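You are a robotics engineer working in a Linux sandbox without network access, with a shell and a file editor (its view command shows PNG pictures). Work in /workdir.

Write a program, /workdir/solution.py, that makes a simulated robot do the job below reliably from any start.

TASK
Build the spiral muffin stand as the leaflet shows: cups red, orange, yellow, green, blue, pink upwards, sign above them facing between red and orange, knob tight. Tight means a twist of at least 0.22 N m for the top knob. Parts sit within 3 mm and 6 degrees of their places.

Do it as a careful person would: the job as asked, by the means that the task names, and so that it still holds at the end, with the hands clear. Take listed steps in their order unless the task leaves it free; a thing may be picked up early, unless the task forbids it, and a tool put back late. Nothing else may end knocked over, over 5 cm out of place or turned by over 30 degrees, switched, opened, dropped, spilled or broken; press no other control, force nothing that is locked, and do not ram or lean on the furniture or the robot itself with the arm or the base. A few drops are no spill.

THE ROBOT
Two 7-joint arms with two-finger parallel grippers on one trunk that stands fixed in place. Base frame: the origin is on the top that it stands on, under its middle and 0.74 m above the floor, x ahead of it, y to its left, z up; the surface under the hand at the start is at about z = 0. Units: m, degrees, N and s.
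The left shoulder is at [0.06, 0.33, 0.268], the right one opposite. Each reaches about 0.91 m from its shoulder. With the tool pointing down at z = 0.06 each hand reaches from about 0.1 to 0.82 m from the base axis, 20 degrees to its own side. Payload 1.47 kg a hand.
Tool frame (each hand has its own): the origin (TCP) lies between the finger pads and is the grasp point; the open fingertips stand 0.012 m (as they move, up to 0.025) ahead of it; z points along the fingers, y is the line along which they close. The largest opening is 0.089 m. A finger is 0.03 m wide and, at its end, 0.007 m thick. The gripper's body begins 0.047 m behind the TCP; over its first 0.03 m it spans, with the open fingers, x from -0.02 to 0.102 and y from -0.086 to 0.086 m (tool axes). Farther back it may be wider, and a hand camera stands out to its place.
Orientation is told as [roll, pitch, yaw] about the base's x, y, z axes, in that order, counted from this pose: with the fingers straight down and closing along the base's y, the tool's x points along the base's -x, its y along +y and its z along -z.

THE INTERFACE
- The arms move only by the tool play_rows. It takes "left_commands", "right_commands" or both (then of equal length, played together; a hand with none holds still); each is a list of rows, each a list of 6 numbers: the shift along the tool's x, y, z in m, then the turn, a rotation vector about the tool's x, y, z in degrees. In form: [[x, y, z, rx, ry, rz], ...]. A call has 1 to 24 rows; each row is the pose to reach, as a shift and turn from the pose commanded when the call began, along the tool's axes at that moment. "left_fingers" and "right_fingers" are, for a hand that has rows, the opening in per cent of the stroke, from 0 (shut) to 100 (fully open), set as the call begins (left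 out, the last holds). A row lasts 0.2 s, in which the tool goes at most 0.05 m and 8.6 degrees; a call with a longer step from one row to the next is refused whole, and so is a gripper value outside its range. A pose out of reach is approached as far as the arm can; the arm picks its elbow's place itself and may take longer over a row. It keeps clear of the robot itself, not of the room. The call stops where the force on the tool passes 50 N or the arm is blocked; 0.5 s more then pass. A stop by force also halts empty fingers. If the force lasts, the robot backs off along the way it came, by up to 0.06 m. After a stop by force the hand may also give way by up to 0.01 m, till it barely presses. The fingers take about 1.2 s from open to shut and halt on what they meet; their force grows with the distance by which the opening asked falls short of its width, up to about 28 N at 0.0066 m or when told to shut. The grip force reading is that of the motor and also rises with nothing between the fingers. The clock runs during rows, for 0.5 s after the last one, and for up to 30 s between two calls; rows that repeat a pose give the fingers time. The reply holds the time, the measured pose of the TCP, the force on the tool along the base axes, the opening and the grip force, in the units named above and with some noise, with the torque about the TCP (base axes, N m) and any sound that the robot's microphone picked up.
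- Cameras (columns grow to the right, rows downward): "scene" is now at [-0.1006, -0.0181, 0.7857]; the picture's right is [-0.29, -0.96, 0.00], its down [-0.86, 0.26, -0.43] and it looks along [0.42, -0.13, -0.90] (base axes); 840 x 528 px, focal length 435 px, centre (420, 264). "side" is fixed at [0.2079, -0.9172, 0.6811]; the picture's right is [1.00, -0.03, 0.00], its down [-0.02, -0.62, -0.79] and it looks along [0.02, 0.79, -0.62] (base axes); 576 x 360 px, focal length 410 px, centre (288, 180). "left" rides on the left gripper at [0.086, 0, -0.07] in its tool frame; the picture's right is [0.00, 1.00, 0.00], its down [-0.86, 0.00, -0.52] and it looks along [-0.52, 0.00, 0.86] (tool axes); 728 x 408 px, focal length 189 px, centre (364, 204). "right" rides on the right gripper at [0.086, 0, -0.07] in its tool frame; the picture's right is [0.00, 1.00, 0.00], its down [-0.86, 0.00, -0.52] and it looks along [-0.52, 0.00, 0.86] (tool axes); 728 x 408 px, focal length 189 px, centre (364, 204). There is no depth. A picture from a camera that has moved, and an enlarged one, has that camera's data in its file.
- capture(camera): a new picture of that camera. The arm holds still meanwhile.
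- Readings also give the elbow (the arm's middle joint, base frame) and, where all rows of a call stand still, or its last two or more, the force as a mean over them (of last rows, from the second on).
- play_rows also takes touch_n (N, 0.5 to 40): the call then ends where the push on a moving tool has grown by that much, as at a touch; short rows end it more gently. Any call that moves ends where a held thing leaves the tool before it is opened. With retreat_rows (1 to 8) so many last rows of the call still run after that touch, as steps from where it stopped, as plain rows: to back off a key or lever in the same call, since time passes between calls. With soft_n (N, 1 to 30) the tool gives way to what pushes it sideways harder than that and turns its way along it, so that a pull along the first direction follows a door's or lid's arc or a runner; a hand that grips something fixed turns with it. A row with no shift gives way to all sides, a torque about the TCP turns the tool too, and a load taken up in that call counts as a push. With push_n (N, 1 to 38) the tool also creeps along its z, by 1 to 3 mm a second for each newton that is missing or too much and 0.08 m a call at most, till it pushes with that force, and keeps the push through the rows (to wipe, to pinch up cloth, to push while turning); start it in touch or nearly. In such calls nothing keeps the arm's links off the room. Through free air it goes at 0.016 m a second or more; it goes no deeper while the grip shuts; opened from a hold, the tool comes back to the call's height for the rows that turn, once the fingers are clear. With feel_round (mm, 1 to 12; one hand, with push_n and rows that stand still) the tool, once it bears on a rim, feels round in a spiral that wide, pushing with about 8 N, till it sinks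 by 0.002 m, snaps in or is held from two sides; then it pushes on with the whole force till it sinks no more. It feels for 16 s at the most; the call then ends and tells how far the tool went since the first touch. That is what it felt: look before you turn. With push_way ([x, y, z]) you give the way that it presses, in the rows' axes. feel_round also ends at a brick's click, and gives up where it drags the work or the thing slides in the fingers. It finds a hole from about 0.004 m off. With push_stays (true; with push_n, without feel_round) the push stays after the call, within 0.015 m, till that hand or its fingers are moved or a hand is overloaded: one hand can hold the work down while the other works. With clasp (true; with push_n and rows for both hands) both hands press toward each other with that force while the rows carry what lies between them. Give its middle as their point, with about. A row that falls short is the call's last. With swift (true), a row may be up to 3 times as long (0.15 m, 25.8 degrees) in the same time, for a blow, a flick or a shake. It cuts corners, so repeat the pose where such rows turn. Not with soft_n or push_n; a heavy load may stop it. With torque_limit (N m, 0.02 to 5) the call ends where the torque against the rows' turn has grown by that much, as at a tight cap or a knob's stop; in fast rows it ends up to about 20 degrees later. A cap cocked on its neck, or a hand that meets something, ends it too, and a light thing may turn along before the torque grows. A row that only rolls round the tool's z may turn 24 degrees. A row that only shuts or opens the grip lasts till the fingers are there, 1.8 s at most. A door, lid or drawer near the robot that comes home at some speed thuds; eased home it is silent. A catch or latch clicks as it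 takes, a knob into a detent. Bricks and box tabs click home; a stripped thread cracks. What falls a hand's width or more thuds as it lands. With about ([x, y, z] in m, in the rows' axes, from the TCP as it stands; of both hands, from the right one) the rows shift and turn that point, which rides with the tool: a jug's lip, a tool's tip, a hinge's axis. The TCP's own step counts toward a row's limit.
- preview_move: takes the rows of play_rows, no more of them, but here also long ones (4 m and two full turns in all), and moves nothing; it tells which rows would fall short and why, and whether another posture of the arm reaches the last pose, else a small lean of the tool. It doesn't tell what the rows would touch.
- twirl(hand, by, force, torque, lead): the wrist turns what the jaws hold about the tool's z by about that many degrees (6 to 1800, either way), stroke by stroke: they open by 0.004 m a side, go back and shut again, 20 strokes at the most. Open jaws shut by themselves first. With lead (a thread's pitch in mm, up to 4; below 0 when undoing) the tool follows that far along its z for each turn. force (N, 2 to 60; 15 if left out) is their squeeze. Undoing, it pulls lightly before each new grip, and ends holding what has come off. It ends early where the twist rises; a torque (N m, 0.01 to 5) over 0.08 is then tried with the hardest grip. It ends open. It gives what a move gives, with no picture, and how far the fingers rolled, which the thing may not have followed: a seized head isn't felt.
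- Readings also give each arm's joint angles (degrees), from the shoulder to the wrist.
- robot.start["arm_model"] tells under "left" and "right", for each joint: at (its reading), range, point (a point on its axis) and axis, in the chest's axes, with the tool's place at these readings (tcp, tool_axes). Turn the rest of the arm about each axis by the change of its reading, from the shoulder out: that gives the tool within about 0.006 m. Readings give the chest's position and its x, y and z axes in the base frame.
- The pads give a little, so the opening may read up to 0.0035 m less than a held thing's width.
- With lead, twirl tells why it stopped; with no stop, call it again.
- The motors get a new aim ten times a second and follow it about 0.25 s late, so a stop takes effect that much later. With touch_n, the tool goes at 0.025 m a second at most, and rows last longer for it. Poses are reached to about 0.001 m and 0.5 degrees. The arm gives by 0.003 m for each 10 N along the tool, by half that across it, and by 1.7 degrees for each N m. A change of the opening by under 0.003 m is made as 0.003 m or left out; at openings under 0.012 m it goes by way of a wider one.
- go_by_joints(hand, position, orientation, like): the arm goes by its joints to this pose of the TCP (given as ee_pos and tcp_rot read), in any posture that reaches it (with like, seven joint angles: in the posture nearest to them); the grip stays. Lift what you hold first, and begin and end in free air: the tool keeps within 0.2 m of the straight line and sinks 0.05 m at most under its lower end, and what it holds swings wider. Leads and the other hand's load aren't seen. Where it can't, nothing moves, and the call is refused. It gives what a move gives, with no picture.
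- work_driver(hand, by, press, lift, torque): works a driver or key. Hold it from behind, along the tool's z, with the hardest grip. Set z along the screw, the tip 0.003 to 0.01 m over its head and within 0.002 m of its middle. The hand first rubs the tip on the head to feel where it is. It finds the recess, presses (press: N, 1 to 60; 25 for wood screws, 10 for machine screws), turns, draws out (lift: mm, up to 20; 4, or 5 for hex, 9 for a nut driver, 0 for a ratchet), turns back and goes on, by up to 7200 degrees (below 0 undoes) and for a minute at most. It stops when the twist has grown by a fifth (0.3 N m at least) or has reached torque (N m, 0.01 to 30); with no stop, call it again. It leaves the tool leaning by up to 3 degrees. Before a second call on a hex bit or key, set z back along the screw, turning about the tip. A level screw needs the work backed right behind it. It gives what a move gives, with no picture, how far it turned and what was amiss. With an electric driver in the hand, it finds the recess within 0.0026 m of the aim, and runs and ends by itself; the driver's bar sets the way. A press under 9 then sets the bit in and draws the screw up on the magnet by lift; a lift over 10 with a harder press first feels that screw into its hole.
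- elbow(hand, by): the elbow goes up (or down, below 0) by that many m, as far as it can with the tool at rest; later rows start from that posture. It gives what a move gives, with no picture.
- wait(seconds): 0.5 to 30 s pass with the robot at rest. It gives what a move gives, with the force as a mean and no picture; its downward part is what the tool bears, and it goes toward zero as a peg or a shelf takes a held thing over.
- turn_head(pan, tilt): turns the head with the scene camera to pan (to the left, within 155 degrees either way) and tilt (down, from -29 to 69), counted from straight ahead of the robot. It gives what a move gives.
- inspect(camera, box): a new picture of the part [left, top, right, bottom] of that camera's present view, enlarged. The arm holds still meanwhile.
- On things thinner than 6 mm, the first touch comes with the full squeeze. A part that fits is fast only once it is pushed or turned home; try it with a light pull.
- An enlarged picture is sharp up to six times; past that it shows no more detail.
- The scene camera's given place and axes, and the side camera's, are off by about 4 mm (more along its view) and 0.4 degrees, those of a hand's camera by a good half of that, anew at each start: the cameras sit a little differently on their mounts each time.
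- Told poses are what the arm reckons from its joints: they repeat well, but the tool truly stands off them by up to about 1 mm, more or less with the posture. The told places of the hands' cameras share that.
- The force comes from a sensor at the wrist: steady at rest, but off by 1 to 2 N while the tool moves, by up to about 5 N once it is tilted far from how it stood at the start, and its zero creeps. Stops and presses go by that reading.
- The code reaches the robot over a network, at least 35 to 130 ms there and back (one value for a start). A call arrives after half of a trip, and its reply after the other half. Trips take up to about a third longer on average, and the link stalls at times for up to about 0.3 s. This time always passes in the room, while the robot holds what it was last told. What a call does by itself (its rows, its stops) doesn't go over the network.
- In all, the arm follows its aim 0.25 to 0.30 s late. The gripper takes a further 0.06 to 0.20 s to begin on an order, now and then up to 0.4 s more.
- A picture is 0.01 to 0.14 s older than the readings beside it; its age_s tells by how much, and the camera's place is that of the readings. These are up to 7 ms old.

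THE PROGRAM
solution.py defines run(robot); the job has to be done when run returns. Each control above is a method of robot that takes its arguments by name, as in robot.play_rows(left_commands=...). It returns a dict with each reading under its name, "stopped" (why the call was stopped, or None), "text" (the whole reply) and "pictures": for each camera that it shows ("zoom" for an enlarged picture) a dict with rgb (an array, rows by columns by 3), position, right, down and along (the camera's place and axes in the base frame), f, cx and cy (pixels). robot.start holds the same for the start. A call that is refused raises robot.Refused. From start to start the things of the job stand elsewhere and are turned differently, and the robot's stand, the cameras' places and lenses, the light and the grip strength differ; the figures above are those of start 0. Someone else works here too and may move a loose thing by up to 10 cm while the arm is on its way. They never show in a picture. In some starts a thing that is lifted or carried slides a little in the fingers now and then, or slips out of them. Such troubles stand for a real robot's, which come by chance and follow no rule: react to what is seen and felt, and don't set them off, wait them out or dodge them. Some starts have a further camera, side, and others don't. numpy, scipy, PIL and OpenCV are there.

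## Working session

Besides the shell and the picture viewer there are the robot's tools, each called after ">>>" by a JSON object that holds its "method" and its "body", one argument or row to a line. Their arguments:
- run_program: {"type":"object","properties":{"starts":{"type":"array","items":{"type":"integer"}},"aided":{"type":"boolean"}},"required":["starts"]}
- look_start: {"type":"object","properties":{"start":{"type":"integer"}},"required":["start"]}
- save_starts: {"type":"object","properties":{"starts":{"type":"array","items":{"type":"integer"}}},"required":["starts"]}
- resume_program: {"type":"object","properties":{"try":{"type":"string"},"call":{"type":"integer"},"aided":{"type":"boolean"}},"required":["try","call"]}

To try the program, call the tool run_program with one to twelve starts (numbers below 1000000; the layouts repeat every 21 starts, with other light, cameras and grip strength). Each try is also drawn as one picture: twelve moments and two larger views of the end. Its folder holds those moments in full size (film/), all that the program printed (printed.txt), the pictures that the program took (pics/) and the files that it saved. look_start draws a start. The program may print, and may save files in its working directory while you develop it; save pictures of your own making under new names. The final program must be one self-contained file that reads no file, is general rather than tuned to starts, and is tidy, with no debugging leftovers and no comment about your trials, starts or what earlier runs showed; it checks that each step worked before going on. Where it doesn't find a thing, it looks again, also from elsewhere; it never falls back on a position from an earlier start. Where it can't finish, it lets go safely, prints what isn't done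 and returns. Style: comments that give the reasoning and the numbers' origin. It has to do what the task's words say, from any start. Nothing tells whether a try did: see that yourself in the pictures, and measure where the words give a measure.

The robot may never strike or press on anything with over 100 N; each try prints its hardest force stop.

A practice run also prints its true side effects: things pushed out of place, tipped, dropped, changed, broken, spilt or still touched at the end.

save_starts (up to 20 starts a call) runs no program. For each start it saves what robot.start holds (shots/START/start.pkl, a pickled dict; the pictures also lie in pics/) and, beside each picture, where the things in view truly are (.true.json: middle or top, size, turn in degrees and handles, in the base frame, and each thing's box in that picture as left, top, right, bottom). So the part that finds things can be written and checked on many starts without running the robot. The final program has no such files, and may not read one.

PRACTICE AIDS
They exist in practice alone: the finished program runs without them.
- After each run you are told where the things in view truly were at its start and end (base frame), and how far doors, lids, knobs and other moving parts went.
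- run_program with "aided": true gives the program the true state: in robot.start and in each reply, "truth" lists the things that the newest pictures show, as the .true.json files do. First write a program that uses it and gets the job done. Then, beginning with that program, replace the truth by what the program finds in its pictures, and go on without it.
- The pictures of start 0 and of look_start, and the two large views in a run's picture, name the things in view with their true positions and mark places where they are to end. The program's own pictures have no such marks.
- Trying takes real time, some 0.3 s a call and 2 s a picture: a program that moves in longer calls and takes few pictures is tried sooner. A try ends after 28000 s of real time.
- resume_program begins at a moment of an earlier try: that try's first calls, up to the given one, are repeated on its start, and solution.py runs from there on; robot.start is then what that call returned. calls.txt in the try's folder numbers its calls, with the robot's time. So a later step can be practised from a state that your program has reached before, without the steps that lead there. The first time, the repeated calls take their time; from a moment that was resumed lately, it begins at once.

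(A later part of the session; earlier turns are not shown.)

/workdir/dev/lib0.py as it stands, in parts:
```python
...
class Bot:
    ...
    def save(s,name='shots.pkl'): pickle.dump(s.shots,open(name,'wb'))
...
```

>>> {"method": "run_program", "body": {
  "starts": [500,501,502,503,505,507,509,512,515,518]
}}

```text
start 500: the program ran to its end; ended at 1254 s after 836 calls; force stops 0; side effects: none; picture: runs/056_start500/film.png
truly, at the start (base frame, m): stand foot middle [0.29, -0.05, 0.122], turned -90.0 degrees; thick collar middle [0.111, -0.032, 0.009], turned 71.0 degrees; stand arm middle [0.181, 0.119, 0.013], turned 34.0 degrees; red muffin cup middle [0.3, -0.334, 0.014], turned -84.0 degrees; stand arm middle [0.445, 0.047, 0.013], turned 122.0 degrees; orange muffin cup middle [0.452, 0.296, 0.014], turned -44.0 degrees; stand arm middle [0.324, 0.116, 0.013], turned -44.0 degrees; yellow muffin cup middle [0.405, -0.248, 0.014], turned -97.0 degrees; stand arm middle [0.162, -0.211, 0.013], turned 124.0 degrees; green muffin cup middle [0.119, 0.223, 0.014], turned -67.0 degrees; stand arm middle [0.312, -0.216, 0.013], turned 89.0 degrees; blue muffin cup middle [0.193, -0.335, 0.014], turned -123.0 degrees; stand arm middle [0.327, -0.432, 0.013], turned 174.0 degrees; pink muffin cup middle [0.336, 0.281, 0.014], turned -119.0 degrees; name sign middle [0.489, -0.196, 0.013], turned -83.0 degrees; thin collar middle [0.498, -0.084, 0.004], turned -129.0 degrees
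truly, at the end (base frame, m): stand foot middle [0.29, -0.05, 0.122], turned -90.0 degrees; thick collar middle [0.29, -0.05, 0.031], turned 28.0 degrees; stand arm middle [0.326, -0.029, 0.079], turned 30.0 degrees; red muffin cup middle [0.363, -0.092, 0.061], turned -144.0 degrees; stand arm middle [0.29, -0.009, 0.105], turned 90.0 degrees; orange muffin cup middle [0.363, -0.007, 0.087], turned 75.0 degrees; stand arm middle [0.326, -0.071, 0.053], turned -30.0 degrees; yellow muffin cup middle [0.29, 0.034, 0.113], turned -75.0 degrees; stand arm middle [0.254, -0.03, 0.13], turned 150.0 degrees; green muffin cup middle [0.217, -0.008, 0.138], turned 113.0 degrees; stand arm middle [0.254, -0.071, 0.156], turned -150.0 degrees; blue muffin cup middle [0.217, -0.093, 0.164], turned -130.0 degrees; stand arm middle [0.29, -0.092, 0.182], turned -90.0 degrees; pink muffin cup middle [0.291, -0.135, 0.19], turned -112.0 degrees; name sign middle [0.292, -0.05, 0.208], turned 90.0 degrees; thin collar middle [0.29, -0.05, 0.225], turned -93.0 degrees
Looking again, since the left arm was stopped on its way: stopped (left hand): the held thing left the tool; the commanded pose is now the measured one.
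The knob has borne a twist of 0.34 N m.
The muffin stand is built.

start 501: the program ran to its end; ended at 1770 s after 1124 calls; force stops 0; side effects: none; picture: runs/056_start501/film.png
truly, at the start (base frame, m): stand foot middle [0.29, 0.0, 0.122], turned -90.0 degrees; thick collar middle [0.129, -0.071, 0.009], turned 46.0 degrees; stand arm middle [0.127, 0.217, 0.013], turned 48.0 degrees; red muffin cup middle [0.314, -0.347, 0.014], turned -93.0 degrees; stand arm middle [0.238, 0.173, 0.013], turned 71.0 degrees; orange muffin cup middle [0.413, 0.309, 0.014], turned 91.0 degrees; stand arm middle [0.344, 0.167, 0.013], turned 110.0 degrees; yellow muffin cup middle [0.485, -0.271, 0.014], turned -80.0 degrees; stand arm middle [0.101, 0.028, 0.013], turned 76.0 degrees; green muffin cup middle [0.196, 0.32, 0.014], turned -93.0 degrees; stand arm middle [0.471, -0.051, 0.013], turned -179.0 degrees; blue muffin cup middle [0.159, -0.232, 0.014], turned -96.0 degrees; stand arm middle [0.249, -0.167, 0.013], turned -77.0 degrees; pink muffin cup middle [0.327, 0.334, 0.014], turned -84.0 degrees; name sign middle [0.41, -0.177, 0.013], turned -86.0 degrees; thin collar middle [0.17, 0.032, 0.004], turned -159.0 degrees
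truly, at the end (base frame, m): stand foot middle [0.29, 0.0, 0.122], turned -90.0 degrees; thick collar middle [0.29, 0.0, 0.031], turned 29.0 degrees; stand arm middle [0.254, 0.02, 0.13], turned 151.0 degrees; red muffin cup middle [0.363, -0.043, 0.061], turned 163.0 degrees; stand arm middle [0.289, 0.042, 0.105], turned 91.0 degrees; orange muffin cup middle [0.363, 0.042, 0.087], turned -74.0 degrees; stand arm middle [0.326, 0.021, 0.079], turned 29.0 degrees; yellow muffin cup middle [0.288, 0.085, 0.113], turned -20.0 degrees; stand arm middle [0.29, -0.041, 0.182], turned -90.0 degrees; green muffin cup middle [0.216, 0.042, 0.138], turned 85.0 degrees; stand arm middle [0.325, -0.021, 0.053], turned -31.0 degrees; blue muffin cup middle [0.217, -0.043, 0.164], turned 113.0 degrees; stand arm middle [0.254, -0.021, 0.156], turned -150.0 degrees; pink muffin cup middle [0.291, -0.084, 0.19], turned -56.0 degrees; name sign middle [0.292, 0.001, 0.208], turned 90.0 degrees; thin collar middle [0.29, 0.0, 0.225], turned 150.0 degrees
Looking again, since the arm slipped out of the fingers.
Looking again, since the arm does not lie as it was seen.
Looking again, since the arm slipped out of the fingers.
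Looking again, since the arm slipped out of the fingers.
Looking again, since the arm slipped out of the fingers.
Looking again, since the right arm was stopped on its way: stopped (right hand): the held thing left the tool; the commanded pose is now the measured one.
Looking again, since the arm has slid too far in the fingers.
Looking again, since the arm slipped out of the fingers.
Looking again, since the thin collar slipped out of the fingers.
The knob has borne a twist of 0.34 N m.
The muffin stand is built.

start 502: the program ran to its end; ended at 1260 s after 830 calls; force stops 0; side effects: none; picture: runs/056_start502/film.png
truly, at the start (base frame, m): stand foot middle [0.268, -0.116, 0.122], turned -81.0 degrees; thick collar middle [0.39, 0.262, 0.009], turned 81.0 degrees; stand arm middle [0.196, 0.086, 0.013], turned -84.0 degrees; red muffin cup middle [0.3, -0.389, 0.014], turned -82.0 degrees; stand arm middle [0.079, 0.027, 0.013], turned -93.0 degrees; orange muffin cup middle [0.403, 0.052, 0.014], turned -71.0 degrees; stand arm middle [0.289, 0.067, 0.013], turned 60.0 degrees; yellow muffin cup middle [0.386, -0.43, 0.014], turned -103.0 degrees; stand arm middle [0.265, -0.276, 0.013], turned -38.0 degrees; green muffin cup middle [0.214, 0.197, 0.014], turned -83.0 degrees; stand arm middle [0.095, -0.164, 0.013], turned 143.0 degrees; blue muffin cup middle [0.184, -0.382, 0.014], turned -80.0 degrees; stand arm middle [0.483, -0.38, 0.013], turned -115.0 degrees; pink muffin cup middle [0.394, 0.144, 0.014], turned -104.0 degrees; name sign middle [0.36, -0.276, 0.013], turned -102.0 degrees; thin collar middle [0.417, -0.035, 0.004], turned 78.0 degrees
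truly, at the end (base frame, m): stand foot middle [0.268, -0.116, 0.122], turned -81.0 degrees; thick collar middle [0.268, -0.116, 0.031], turned 99.0 degrees; stand arm middle [0.262, -0.075, 0.105], turned 99.0 degrees; red muffin cup middle [0.347, -0.147, 0.061], turned -58.0 degrees; stand arm middle [0.275, -0.157, 0.182], turned -81.0 degrees; orange muffin cup middle [0.334, -0.063, 0.087], turned -136.0 degrees; stand arm middle [0.3, -0.09, 0.079], turned 39.0 degrees; yellow muffin cup middle [0.255, -0.032, 0.113], turned -18.0 degrees; stand arm middle [0.236, -0.142, 0.156], turned -141.0 degrees; green muffin cup middle [0.189, -0.086, 0.138], turned 1.0 degrees; stand arm middle [0.23, -0.102, 0.13], turned 159.0 degrees; blue muffin cup middle [0.202, -0.169, 0.164], turned -99.0 degrees; stand arm middle [0.307, -0.131, 0.053], turned -21.0 degrees; pink muffin cup middle [0.281, -0.2, 0.19], turned -156.0 degrees; name sign middle [0.27, -0.116, 0.208], turned 98.0 degrees; thin collar middle [0.269, -0.116, 0.224], turned 39.0 degrees
Looking again, since the right hand can't get down to its place.
The knob has borne a twist of 0.34 N m.
The muffin stand is built.

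start 503: the program ran to its end; ended at 1223 s after 853 calls; force stops 0; side effects: none; picture: runs/056_start503/film.png
truly, at the start (base frame, m): stand foot middle [0.296, -0.038, 0.122], turned -90.0 degrees; thick collar middle [0.423, 0.069, 0.009], turned -99.0 degrees; stand arm middle [0.107, 0.107, 0.013], turned 105.0 degrees; red muffin cup middle [0.328, -0.379, 0.014], turned -87.0 degrees; stand arm middle [0.307, 0.125, 0.013], turned 88.0 degrees; orange muffin cup middle [0.489, 0.144, 0.014], turned -93.0 degrees; stand arm middle [0.457, 0.257, 0.013], turned 90.0 degrees; yellow muffin cup middle [0.514, -0.286, 0.014], turned -38.0 degrees; stand arm middle [0.183, -0.23, 0.013], turned -61.0 degrees; green muffin cup middle [0.189, 0.254, 0.014], turned -64.0 degrees; stand arm middle [0.097, -0.062, 0.013], turned 103.0 degrees; blue muffin cup middle [0.237, -0.373, 0.014], turned -83.0 degrees; stand arm middle [0.3, -0.209, 0.013], turned 87.0 degrees; pink muffin cup middle [0.281, 0.262, 0.014], turned -89.0 degrees; name sign middle [0.387, -0.216, 0.013], turned -83.0 degrees; thin collar middle [0.278, 0.326, 0.004], turned 19.0 degrees
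truly, at the end (base frame, m): stand foot middle [0.296, -0.038, 0.122], turned -90.0 degrees; thick collar middle [0.296, -0.038, 0.031], turned -150.0 degrees; stand arm middle [0.332, -0.017, 0.079], turned 30.0 degrees; red muffin cup middle [0.37, -0.08, 0.061], turned 164.0 degrees; stand arm middle [0.332, -0.059, 0.053], turned -30.0 degrees; orange muffin cup middle [0.369, 0.004, 0.087], turned 147.0 degrees; stand arm middle [0.261, -0.059, 0.156], turned -150.0 degrees; yellow muffin cup middle [0.296, 0.047, 0.113], turned 37.0 degrees; stand arm middle [0.26, -0.018, 0.13], turned 150.0 degrees; green muffin cup middle [0.223, 0.004, 0.138], turned 102.0 degrees; stand arm middle [0.297, -0.08, 0.182], turned -90.0 degrees; blue muffin cup middle [0.223, -0.081, 0.164], turned -8.0 degrees; stand arm middle [0.296, 0.003, 0.104], turned 90.0 degrees; pink muffin cup middle [0.296, -0.123, 0.19], turned -89.0 degrees; name sign middle [0.298, -0.038, 0.208], turned 90.0 degrees; thin collar middle [0.297, -0.038, 0.224], turned -30.0 degrees
Looking again, since the left arm was stopped on its way: stopped (left hand): the held thing left the tool; the commanded pose is now the measured one.
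The knob has borne a twist of 0.34 N m.
The muffin stand is built.

start 505: the program ran to its end; ended at 1424 s after 931 calls; force stops 0; side effects: none; picture: runs/056_start505/film.png
truly, at the start (base frame, m): stand foot middle [0.207, 0.255, 0.122], turned -89.0 degrees; thick collar middle [0.41, 0.411, 0.009], turned -94.0 degrees; stand arm middle [0.086, 0.437, 0.013], turned -168.0 degrees; red muffin cup middle [0.258, -0.02, 0.014], turned -79.0 degrees; stand arm middle [0.032, 0.184, 0.013], turned -134.0 degrees; orange muffin cup middle [0.383, 0.537, 0.014], turned -88.0 degrees; stand arm middle [0.333, 0.339, 0.013], turned 81.0 degrees; yellow muffin cup middle [0.356, -0.044, 0.014], turned -83.0 degrees; stand arm middle [0.318, -0.125, 0.013], turned -166.0 degrees; green muffin cup middle [0.109, 0.544, 0.014], turned -96.0 degrees; stand arm middle [0.447, 0.034, 0.013], turned -60.0 degrees; blue muffin cup middle [0.086, 0.065, 0.014], turned -102.0 degrees; stand arm middle [0.205, 0.073, 0.013], turned -163.0 degrees; pink muffin cup middle [0.284, 0.486, 0.014], turned -109.0 degrees; name sign middle [0.376, 0.171, 0.013], turned -132.0 degrees; thin collar middle [0.395, 0.296, 0.004], turned 159.0 degrees
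truly, at the end (base frame, m): stand foot middle [0.233, 0.24, 0.122], turned -115.0 degrees; thick collar middle [0.233, 0.24, 0.031], turned -177.0 degrees; stand arm middle [0.209, 0.274, 0.156], turned 125.0 degrees; red muffin cup middle [0.198, 0.163, 0.061], turned -138.0 degrees; stand arm middle [0.192, 0.236, 0.182], turned -175.0 degrees; orange muffin cup middle [0.282, 0.171, 0.087], turned 165.0 degrees; stand arm middle [0.274, 0.244, 0.104], turned 5.0 degrees; yellow muffin cup middle [0.317, 0.249, 0.113], turned -47.0 degrees; stand arm middle [0.25, 0.278, 0.13], turned 65.0 degrees; green muffin cup middle [0.268, 0.318, 0.138], turned -161.0 degrees; stand arm middle [0.216, 0.203, 0.053], turned -114.0 degrees; blue muffin cup middle [0.184, 0.309, 0.164], turned -142.0 degrees; stand arm middle [0.257, 0.207, 0.079], turned -54.0 degrees; pink muffin cup middle [0.149, 0.232, 0.19], turned 128.0 degrees; name sign middle [0.233, 0.238, 0.207], turned 5.0 degrees; thin collar middle [0.233, 0.24, 0.224], turned -175.0 degrees
Looking again, since the red cup does not lie as it was seen.
The knob has borne a twist of 0.34 N m.
The muffin stand is built.

start 507: the program ran to its end; ended at 1291 s after 832 calls; force stops 0; side effects: none; picture: runs/056_start507/film.png
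truly, at the start (base frame, m): stand foot middle [0.325, 0.221, 0.122], turned 5.0 degrees; thick collar middle [0.463, -0.052, 0.009], turned 99.0 degrees; stand arm middle [0.15, 0.287, 0.013], turned 89.0 degrees; red muffin cup middle [0.304, -0.202, 0.014], turned -104.0 degrees; stand arm middle [0.154, 0.051, 0.013], turned 3.0 degrees; orange muffin cup middle [0.402, 0.361, 0.014], turned -75.0 degrees; stand arm middle [0.46, 0.119, 0.013], turned -75.0 degrees; yellow muffin cup middle [0.419, -0.217, 0.014], turned -96.0 degrees; stand arm middle [0.283, -0.08, 0.013], turned -33.0 degrees; green muffin cup middle [0.154, 0.429, 0.014], turned -89.0 degrees; stand arm middle [0.192, -0.269, 0.013], turned -166.0 degrees; blue muffin cup middle [0.13, -0.094, 0.014], turned -121.0 degrees; stand arm middle [0.292, 0.056, 0.013], turned -43.0 degrees; pink muffin cup middle [0.241, 0.376, 0.014], turned -59.0 degrees; name sign middle [0.376, -0.076, 0.013], turned 100.0 degrees; thin collar middle [0.144, 0.194, 0.004], turned -45.0 degrees
truly, at the end (base frame, m): stand foot middle [0.323, 0.222, 0.122], turned 1.0 degrees; thick collar middle [0.322, 0.222, 0.031], turned 60.0 degrees; stand arm middle [0.301, 0.257, 0.156], turned 121.0 degrees; red muffin cup middle [0.283, 0.147, 0.061], turned 137.0 degrees; stand arm middle [0.281, 0.221, 0.182], turned -179.0 degrees; orange muffin cup middle [0.367, 0.149, 0.087], turned -163.0 degrees; stand arm middle [0.344, 0.187, 0.079], turned -58.0 degrees; yellow muffin cup middle [0.407, 0.224, 0.113], turned -50.0 degrees; stand arm middle [0.364, 0.223, 0.105], turned 2.0 degrees; green muffin cup middle [0.363, 0.296, 0.138], turned -72.0 degrees; stand arm middle [0.342, 0.258, 0.13], turned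 61.0 degrees; blue muffin cup middle [0.278, 0.294, 0.164], turned -45.0 degrees; stand arm middle [0.303, 0.185, 0.053], turned -118.0 degrees; pink muffin cup middle [0.238, 0.219, 0.19], turned 136.0 degrees; name sign middle [0.323, 0.22, 0.208], turned 1.0 degrees; thin collar middle [0.323, 0.221, 0.224], turned 1.0 degrees
The knob has borne a twist of 0.34 N m.
The muffin stand is built.

start 509: the program ran to its end; ended at 1397 s after 867 calls; force stops 0; side effects: none; picture: runs/056_start509/film.png
truly, at the start (base frame, m): stand foot middle [0.261, -0.014, 0.122], turned -93.0 degrees; thick collar middle [0.052, 0.131, 0.009], turned -134.0 degrees; stand arm middle [0.039, 0.233, 0.013], turned -179.0 degrees; red muffin cup middle [0.195, -0.189, 0.014], turned -123.0 degrees; stand arm middle [0.146, 0.157, 0.013], turned 75.0 degrees; orange muffin cup middle [0.421, 0.346, 0.014], turned 179.0 degrees; stand arm middle [0.338, 0.181, 0.013], turned 108.0 degrees; yellow muffin cup middle [0.496, -0.167, 0.014], turned 156.0 degrees; stand arm middle [0.536, -0.047, 0.013], turned 73.0 degrees; green muffin cup middle [0.233, 0.313, 0.014], turned -89.0 degrees; stand arm middle [0.121, -0.187, 0.013], turned 88.0 degrees; blue muffin cup middle [0.183, -0.296, 0.014], turned -96.0 degrees; stand arm middle [0.425, 0.048, 0.013], turned -34.0 degrees; pink muffin cup middle [0.33, 0.288, 0.014], turned -101.0 degrees; name sign middle [0.365, -0.165, 0.013], turned -101.0 degrees; thin collar middle [0.44, 0.224, 0.004], turned -101.0 degrees
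truly, at the end (base frame, m): stand foot middle [0.261, -0.014, 0.122], turned -93.0 degrees; thick collar middle [0.261, -0.014, 0.031], turned -33.0 degrees; stand arm middle [0.258, -0.055, 0.182], turned -94.0 degrees; red muffin cup middle [0.332, -0.06, 0.061], turned -110.0 degrees; stand arm middle [0.262, 0.028, 0.105], turned 87.0 degrees; orange muffin cup middle [0.336, 0.026, 0.087], turned -78.0 degrees; stand arm middle [0.297, 0.005, 0.079], turned 27.0 degrees; yellow muffin cup middle [0.264, 0.071, 0.113], turned -136.0 degrees; stand arm middle [0.226, 0.009, 0.13], turned 147.0 degrees; green muffin cup middle [0.189, 0.032, 0.138], turned -121.0 degrees; stand arm middle [0.223, -0.032, 0.156], turned -154.0 degrees; blue muffin cup middle [0.185, -0.052, 0.164], turned 96.0 degrees; stand arm middle [0.295, -0.036, 0.053], turned -33.0 degrees; pink muffin cup middle [0.256, -0.098, 0.19], turned -129.0 degrees; name sign middle [0.262, -0.014, 0.208], turned 86.0 degrees; thin collar middle [0.261, -0.013, 0.224], turned -94.0 degrees
Looking again, since the arm slipped out of the fingers.
Looking again, since the yellow cup does not lie as it was seen.
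The knob has borne a twist of 0.34 N m.
The muffin stand is built.

start 512: the program ran to its end; ended at 1329 s after 870 calls; force stops 0; side effects: none; picture: runs/056_start512/film.png
truly, at the start (base frame, m): stand foot middle [0.29, -0.1, 0.122], turned -90.0 degrees; thick collar middle [0.409, 0.077, 0.009], turned 101.0 degrees; stand arm middle [0.269, 0.088, 0.013], turned 117.0 degrees; red muffin cup middle [0.312, -0.403, 0.014], turned 0.0 degrees; stand arm middle [0.446, -0.038, 0.013], turned -104.0 degrees; orange muffin cup middle [0.443, 0.22, 0.014], turned -17.0 degrees; stand arm middle [0.05, 0.116, 0.013], turned -147.0 degrees; yellow muffin cup middle [0.41, -0.419, 0.014], turned -99.0 degrees; stand arm middle [0.087, -0.496, 0.013], turned -30.0 degrees; green muffin cup middle [0.182, 0.209, 0.014], turned -71.0 degrees; stand arm middle [0.201, -0.277, 0.013], turned -95.0 degrees; blue muffin cup middle [0.223, -0.411, 0.014], turned -98.0 degrees; stand arm middle [0.288, -0.277, 0.013], turned -72.0 degrees; pink muffin cup middle [0.325, 0.205, 0.014], turned -97.0 degrees; name sign middle [0.448, -0.296, 0.013], turned -91.0 degrees; thin collar middle [0.168, -0.158, 0.004], turned 62.0 degrees
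truly, at the end (base frame, m): stand foot middle [0.29, -0.1, 0.122], turned -90.0 degrees; thick collar middle [0.29, -0.1, 0.031], turned -150.0 degrees; stand arm middle [0.326, -0.079, 0.079], turned 30.0 degrees; red muffin cup middle [0.364, -0.142, 0.061], turned -30.0 degrees; stand arm middle [0.29, -0.059, 0.105], turned 90.0 degrees; orange muffin cup middle [0.363, -0.057, 0.087], turned 75.0 degrees; stand arm middle [0.254, -0.08, 0.13], turned 150.0 degrees; yellow muffin cup middle [0.29, -0.015, 0.113], turned -9.0 degrees; stand arm middle [0.254, -0.121, 0.156], turned -150.0 degrees; green muffin cup middle [0.216, -0.058, 0.138], turned 19.0 degrees; stand arm middle [0.326, -0.12, 0.053], turned -30.0 degrees; blue muffin cup middle [0.217, -0.143, 0.164], turned -159.0 degrees; stand arm middle [0.29, -0.141, 0.182], turned -90.0 degrees; pink muffin cup middle [0.29, -0.185, 0.19], turned -156.0 degrees; name sign middle [0.292, -0.1, 0.208], turned 90.0 degrees; thin collar middle [0.291, -0.1, 0.225], turned 30.0 degrees
Looking again, since the arm does not lie as it was seen.
The knob has borne a twist of 0.34 N m.
The muffin stand is built.

start 515: the program ran to its end; ended at 1329 s after 938 calls; force stops 0; side effects: none; picture: runs/056_start515/film.png
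truly, at the start (base frame, m): stand foot middle [0.303, -0.075, 0.122], turned -90.0 degrees; thick collar middle [0.422, 0.115, 0.009], turned 172.0 degrees; stand arm middle [0.053, 0.127, 0.013], turned 66.0 degrees; red muffin cup middle [0.281, -0.311, 0.014], turned -107.0 degrees; stand arm middle [0.127, -0.151, 0.013], turned -72.0 degrees; orange muffin cup middle [0.443, 0.241, 0.014], turned -18.0 degrees; stand arm middle [0.219, 0.098, 0.013], turned 154.0 degrees; yellow muffin cup middle [0.323, -0.423, 0.014], turned -92.0 degrees; stand arm middle [0.471, -0.157, 0.013], turned -92.0 degrees; green muffin cup middle [0.157, 0.207, 0.014], turned -96.0 degrees; stand arm middle [0.136, -0.514, 0.013], turned -164.0 degrees; blue muffin cup middle [0.177, -0.378, 0.014], turned -95.0 degrees; stand arm middle [0.264, -0.223, 0.013], turned 174.0 degrees; pink muffin cup middle [0.336, 0.211, 0.014], turned -90.0 degrees; name sign middle [0.46, -0.278, 0.013], turned -111.0 degrees; thin collar middle [0.489, 0.144, 0.004], turned 51.0 degrees
truly, at the end (base frame, m): stand foot middle [0.357, -0.09, 0.122], turned -89.0 degrees; thick collar middle [0.357, -0.09, 0.031], turned 151.0 degrees; stand arm middle [0.358, -0.131, 0.182], turned -89.0 degrees; red muffin cup middle [0.431, -0.131, 0.061], turned -151.0 degrees; stand arm middle [0.393, -0.11, 0.053], turned -29.0 degrees; orange muffin cup middle [0.43, -0.047, 0.087], turned 74.0 degrees; stand arm middle [0.393, -0.069, 0.079], turned 30.0 degrees; yellow muffin cup middle [0.353, -0.005, 0.113], turned -45.0 degrees; stand arm middle [0.322, -0.111, 0.156], turned -149.0 degrees; green muffin cup middle [0.282, -0.05, 0.138], turned 71.0 degrees; stand arm middle [0.355, -0.049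, 0.104], turned 92.0 degrees; blue muffin cup middle [0.285, -0.134, 0.164], turned 57.0 degrees; stand arm middle [0.32, -0.071, 0.13], turned 152.0 degrees; pink muffin cup middle [0.358, -0.175, 0.19], turned -165.0 degrees; name sign middle [0.359, -0.09, 0.208], turned 91.0 degrees; thin collar middle [0.357, -0.09, 0.224], turned 31.0 degrees
Looking again, since the stand has been moved.
Looking again, since the arm slipped out of the fingers.
Looking again, since the left arm found no free way.
Looking again, since the left arm found no free way.
The knob has borne a twist of 0.34 N m.
The muffin stand is built.

start 518: the program ran to its end; ended at 1181 s after 826 calls; force stops 0; side effects: none; picture: runs/056_start518/film.png
truly, at the start (base frame, m): stand foot middle [0.289, -0.201, 0.122], turned -90.0 degrees; thick collar middle [0.431, 0.153, 0.009], turned 94.0 degrees; stand arm middle [0.116, -0.036, 0.013], turned 14.0 degrees; red muffin cup middle [0.321, -0.505, 0.014], turned -81.0 degrees; stand arm middle [0.168, -0.173, 0.013], turned 90.0 degrees; orange muffin cup middle [0.411, 0.068, 0.014], turned -117.0 degrees; stand arm middle [0.279, -0.033, 0.013], turned 68.0 degrees; yellow muffin cup middle [0.401, -0.509, 0.014], turned -92.0 degrees; stand arm middle [0.202, -0.398, 0.013], turned 150.0 degrees; green muffin cup middle [0.213, 0.134, 0.014], turned 71.0 degrees; stand arm middle [0.495, -0.482, 0.013], turned -52.0 degrees; blue muffin cup middle [0.083, -0.447, 0.014], turned -60.0 degrees; stand arm middle [0.323, -0.37, 0.013], turned -94.0 degrees; pink muffin cup middle [0.317, 0.134, 0.014], turned -109.0 degrees; name sign middle [0.467, -0.289, 0.013], turned -94.0 degrees; thin collar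 middle [0.467, -0.031, 0.004], turned -77.0 degrees
truly, at the end (base frame, m): stand foot middle [0.289, -0.201, 0.122], turned -90.0 degrees; thick collar middle [0.29, -0.201, 0.031], turned 149.0 degrees; stand arm middle [0.289, -0.242, 0.182], turned -91.0 degrees; red muffin cup middle [0.363, -0.243, 0.061], turned -127.0 degrees; stand arm middle [0.325, -0.222, 0.053], turned -30.0 degrees; orange muffin cup middle [0.362, -0.158, 0.087], turned -27.0 degrees; stand arm middle [0.289, -0.16, 0.104], turned 90.0 degrees; yellow muffin cup middle [0.289, -0.117, 0.113], turned -2.0 degrees; stand arm middle [0.253, -0.18, 0.13], turned 150.0 degrees; green muffin cup middle [0.216, -0.158, 0.138], turned 146.0 degrees; stand arm middle [0.325, -0.18, 0.079], turned 30.0 degrees; blue muffin cup middle [0.216, -0.243, 0.164], turned -46.0 degrees; stand arm middle [0.253, -0.222, 0.156], turned -151.0 degrees; pink muffin cup middle [0.289, -0.286, 0.19], turned -110.0 degrees; name sign middle [0.291, -0.201, 0.208], turned 89.0 degrees; thin collar middle [0.29, -0.201, 0.224], turned -91.0 degrees
The knob has borne a twist of 0.34 N m.
The muffin stand is built.
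```

```bash
cd /workdir && cmp solution.py runs/056_start500/solution.py && echo "final file = tested file"; python - <<'E'
import glob,json,os
from PIL import Image, ImageDraw
im=Image.new('RGB',(1600,460))
for i,d in enumerate(sorted(glob.glob('runs/056_start*'))):
    fs=sorted(glob.glob(d+'/pics/*_zoom.json'),key=lambda f:int(os.path.basename(f).split('_')[0]))
    f=[f for f in fs if json.load(open(f))['position'][2]<0.44][-1]
    a=Image.open(f[:-4]+'png').convert('RGB'); a.thumbnail((320,230))
    ImageDraw.Draw(a).text((4,4),d[-3:],fill=(255,255,0)); im.paste(a,(320*(i%5),230*(i//5)))
im.save('/tmp/w/ends.png')
E
```

```text
final file = tested file
```

View /tmp/w/ends.png

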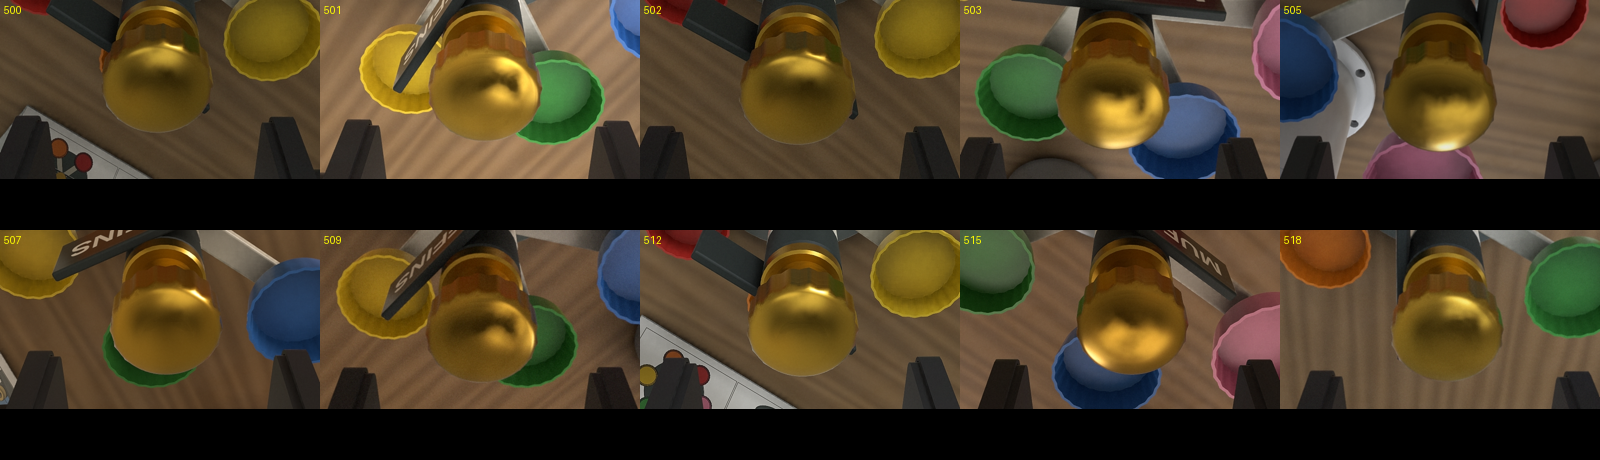

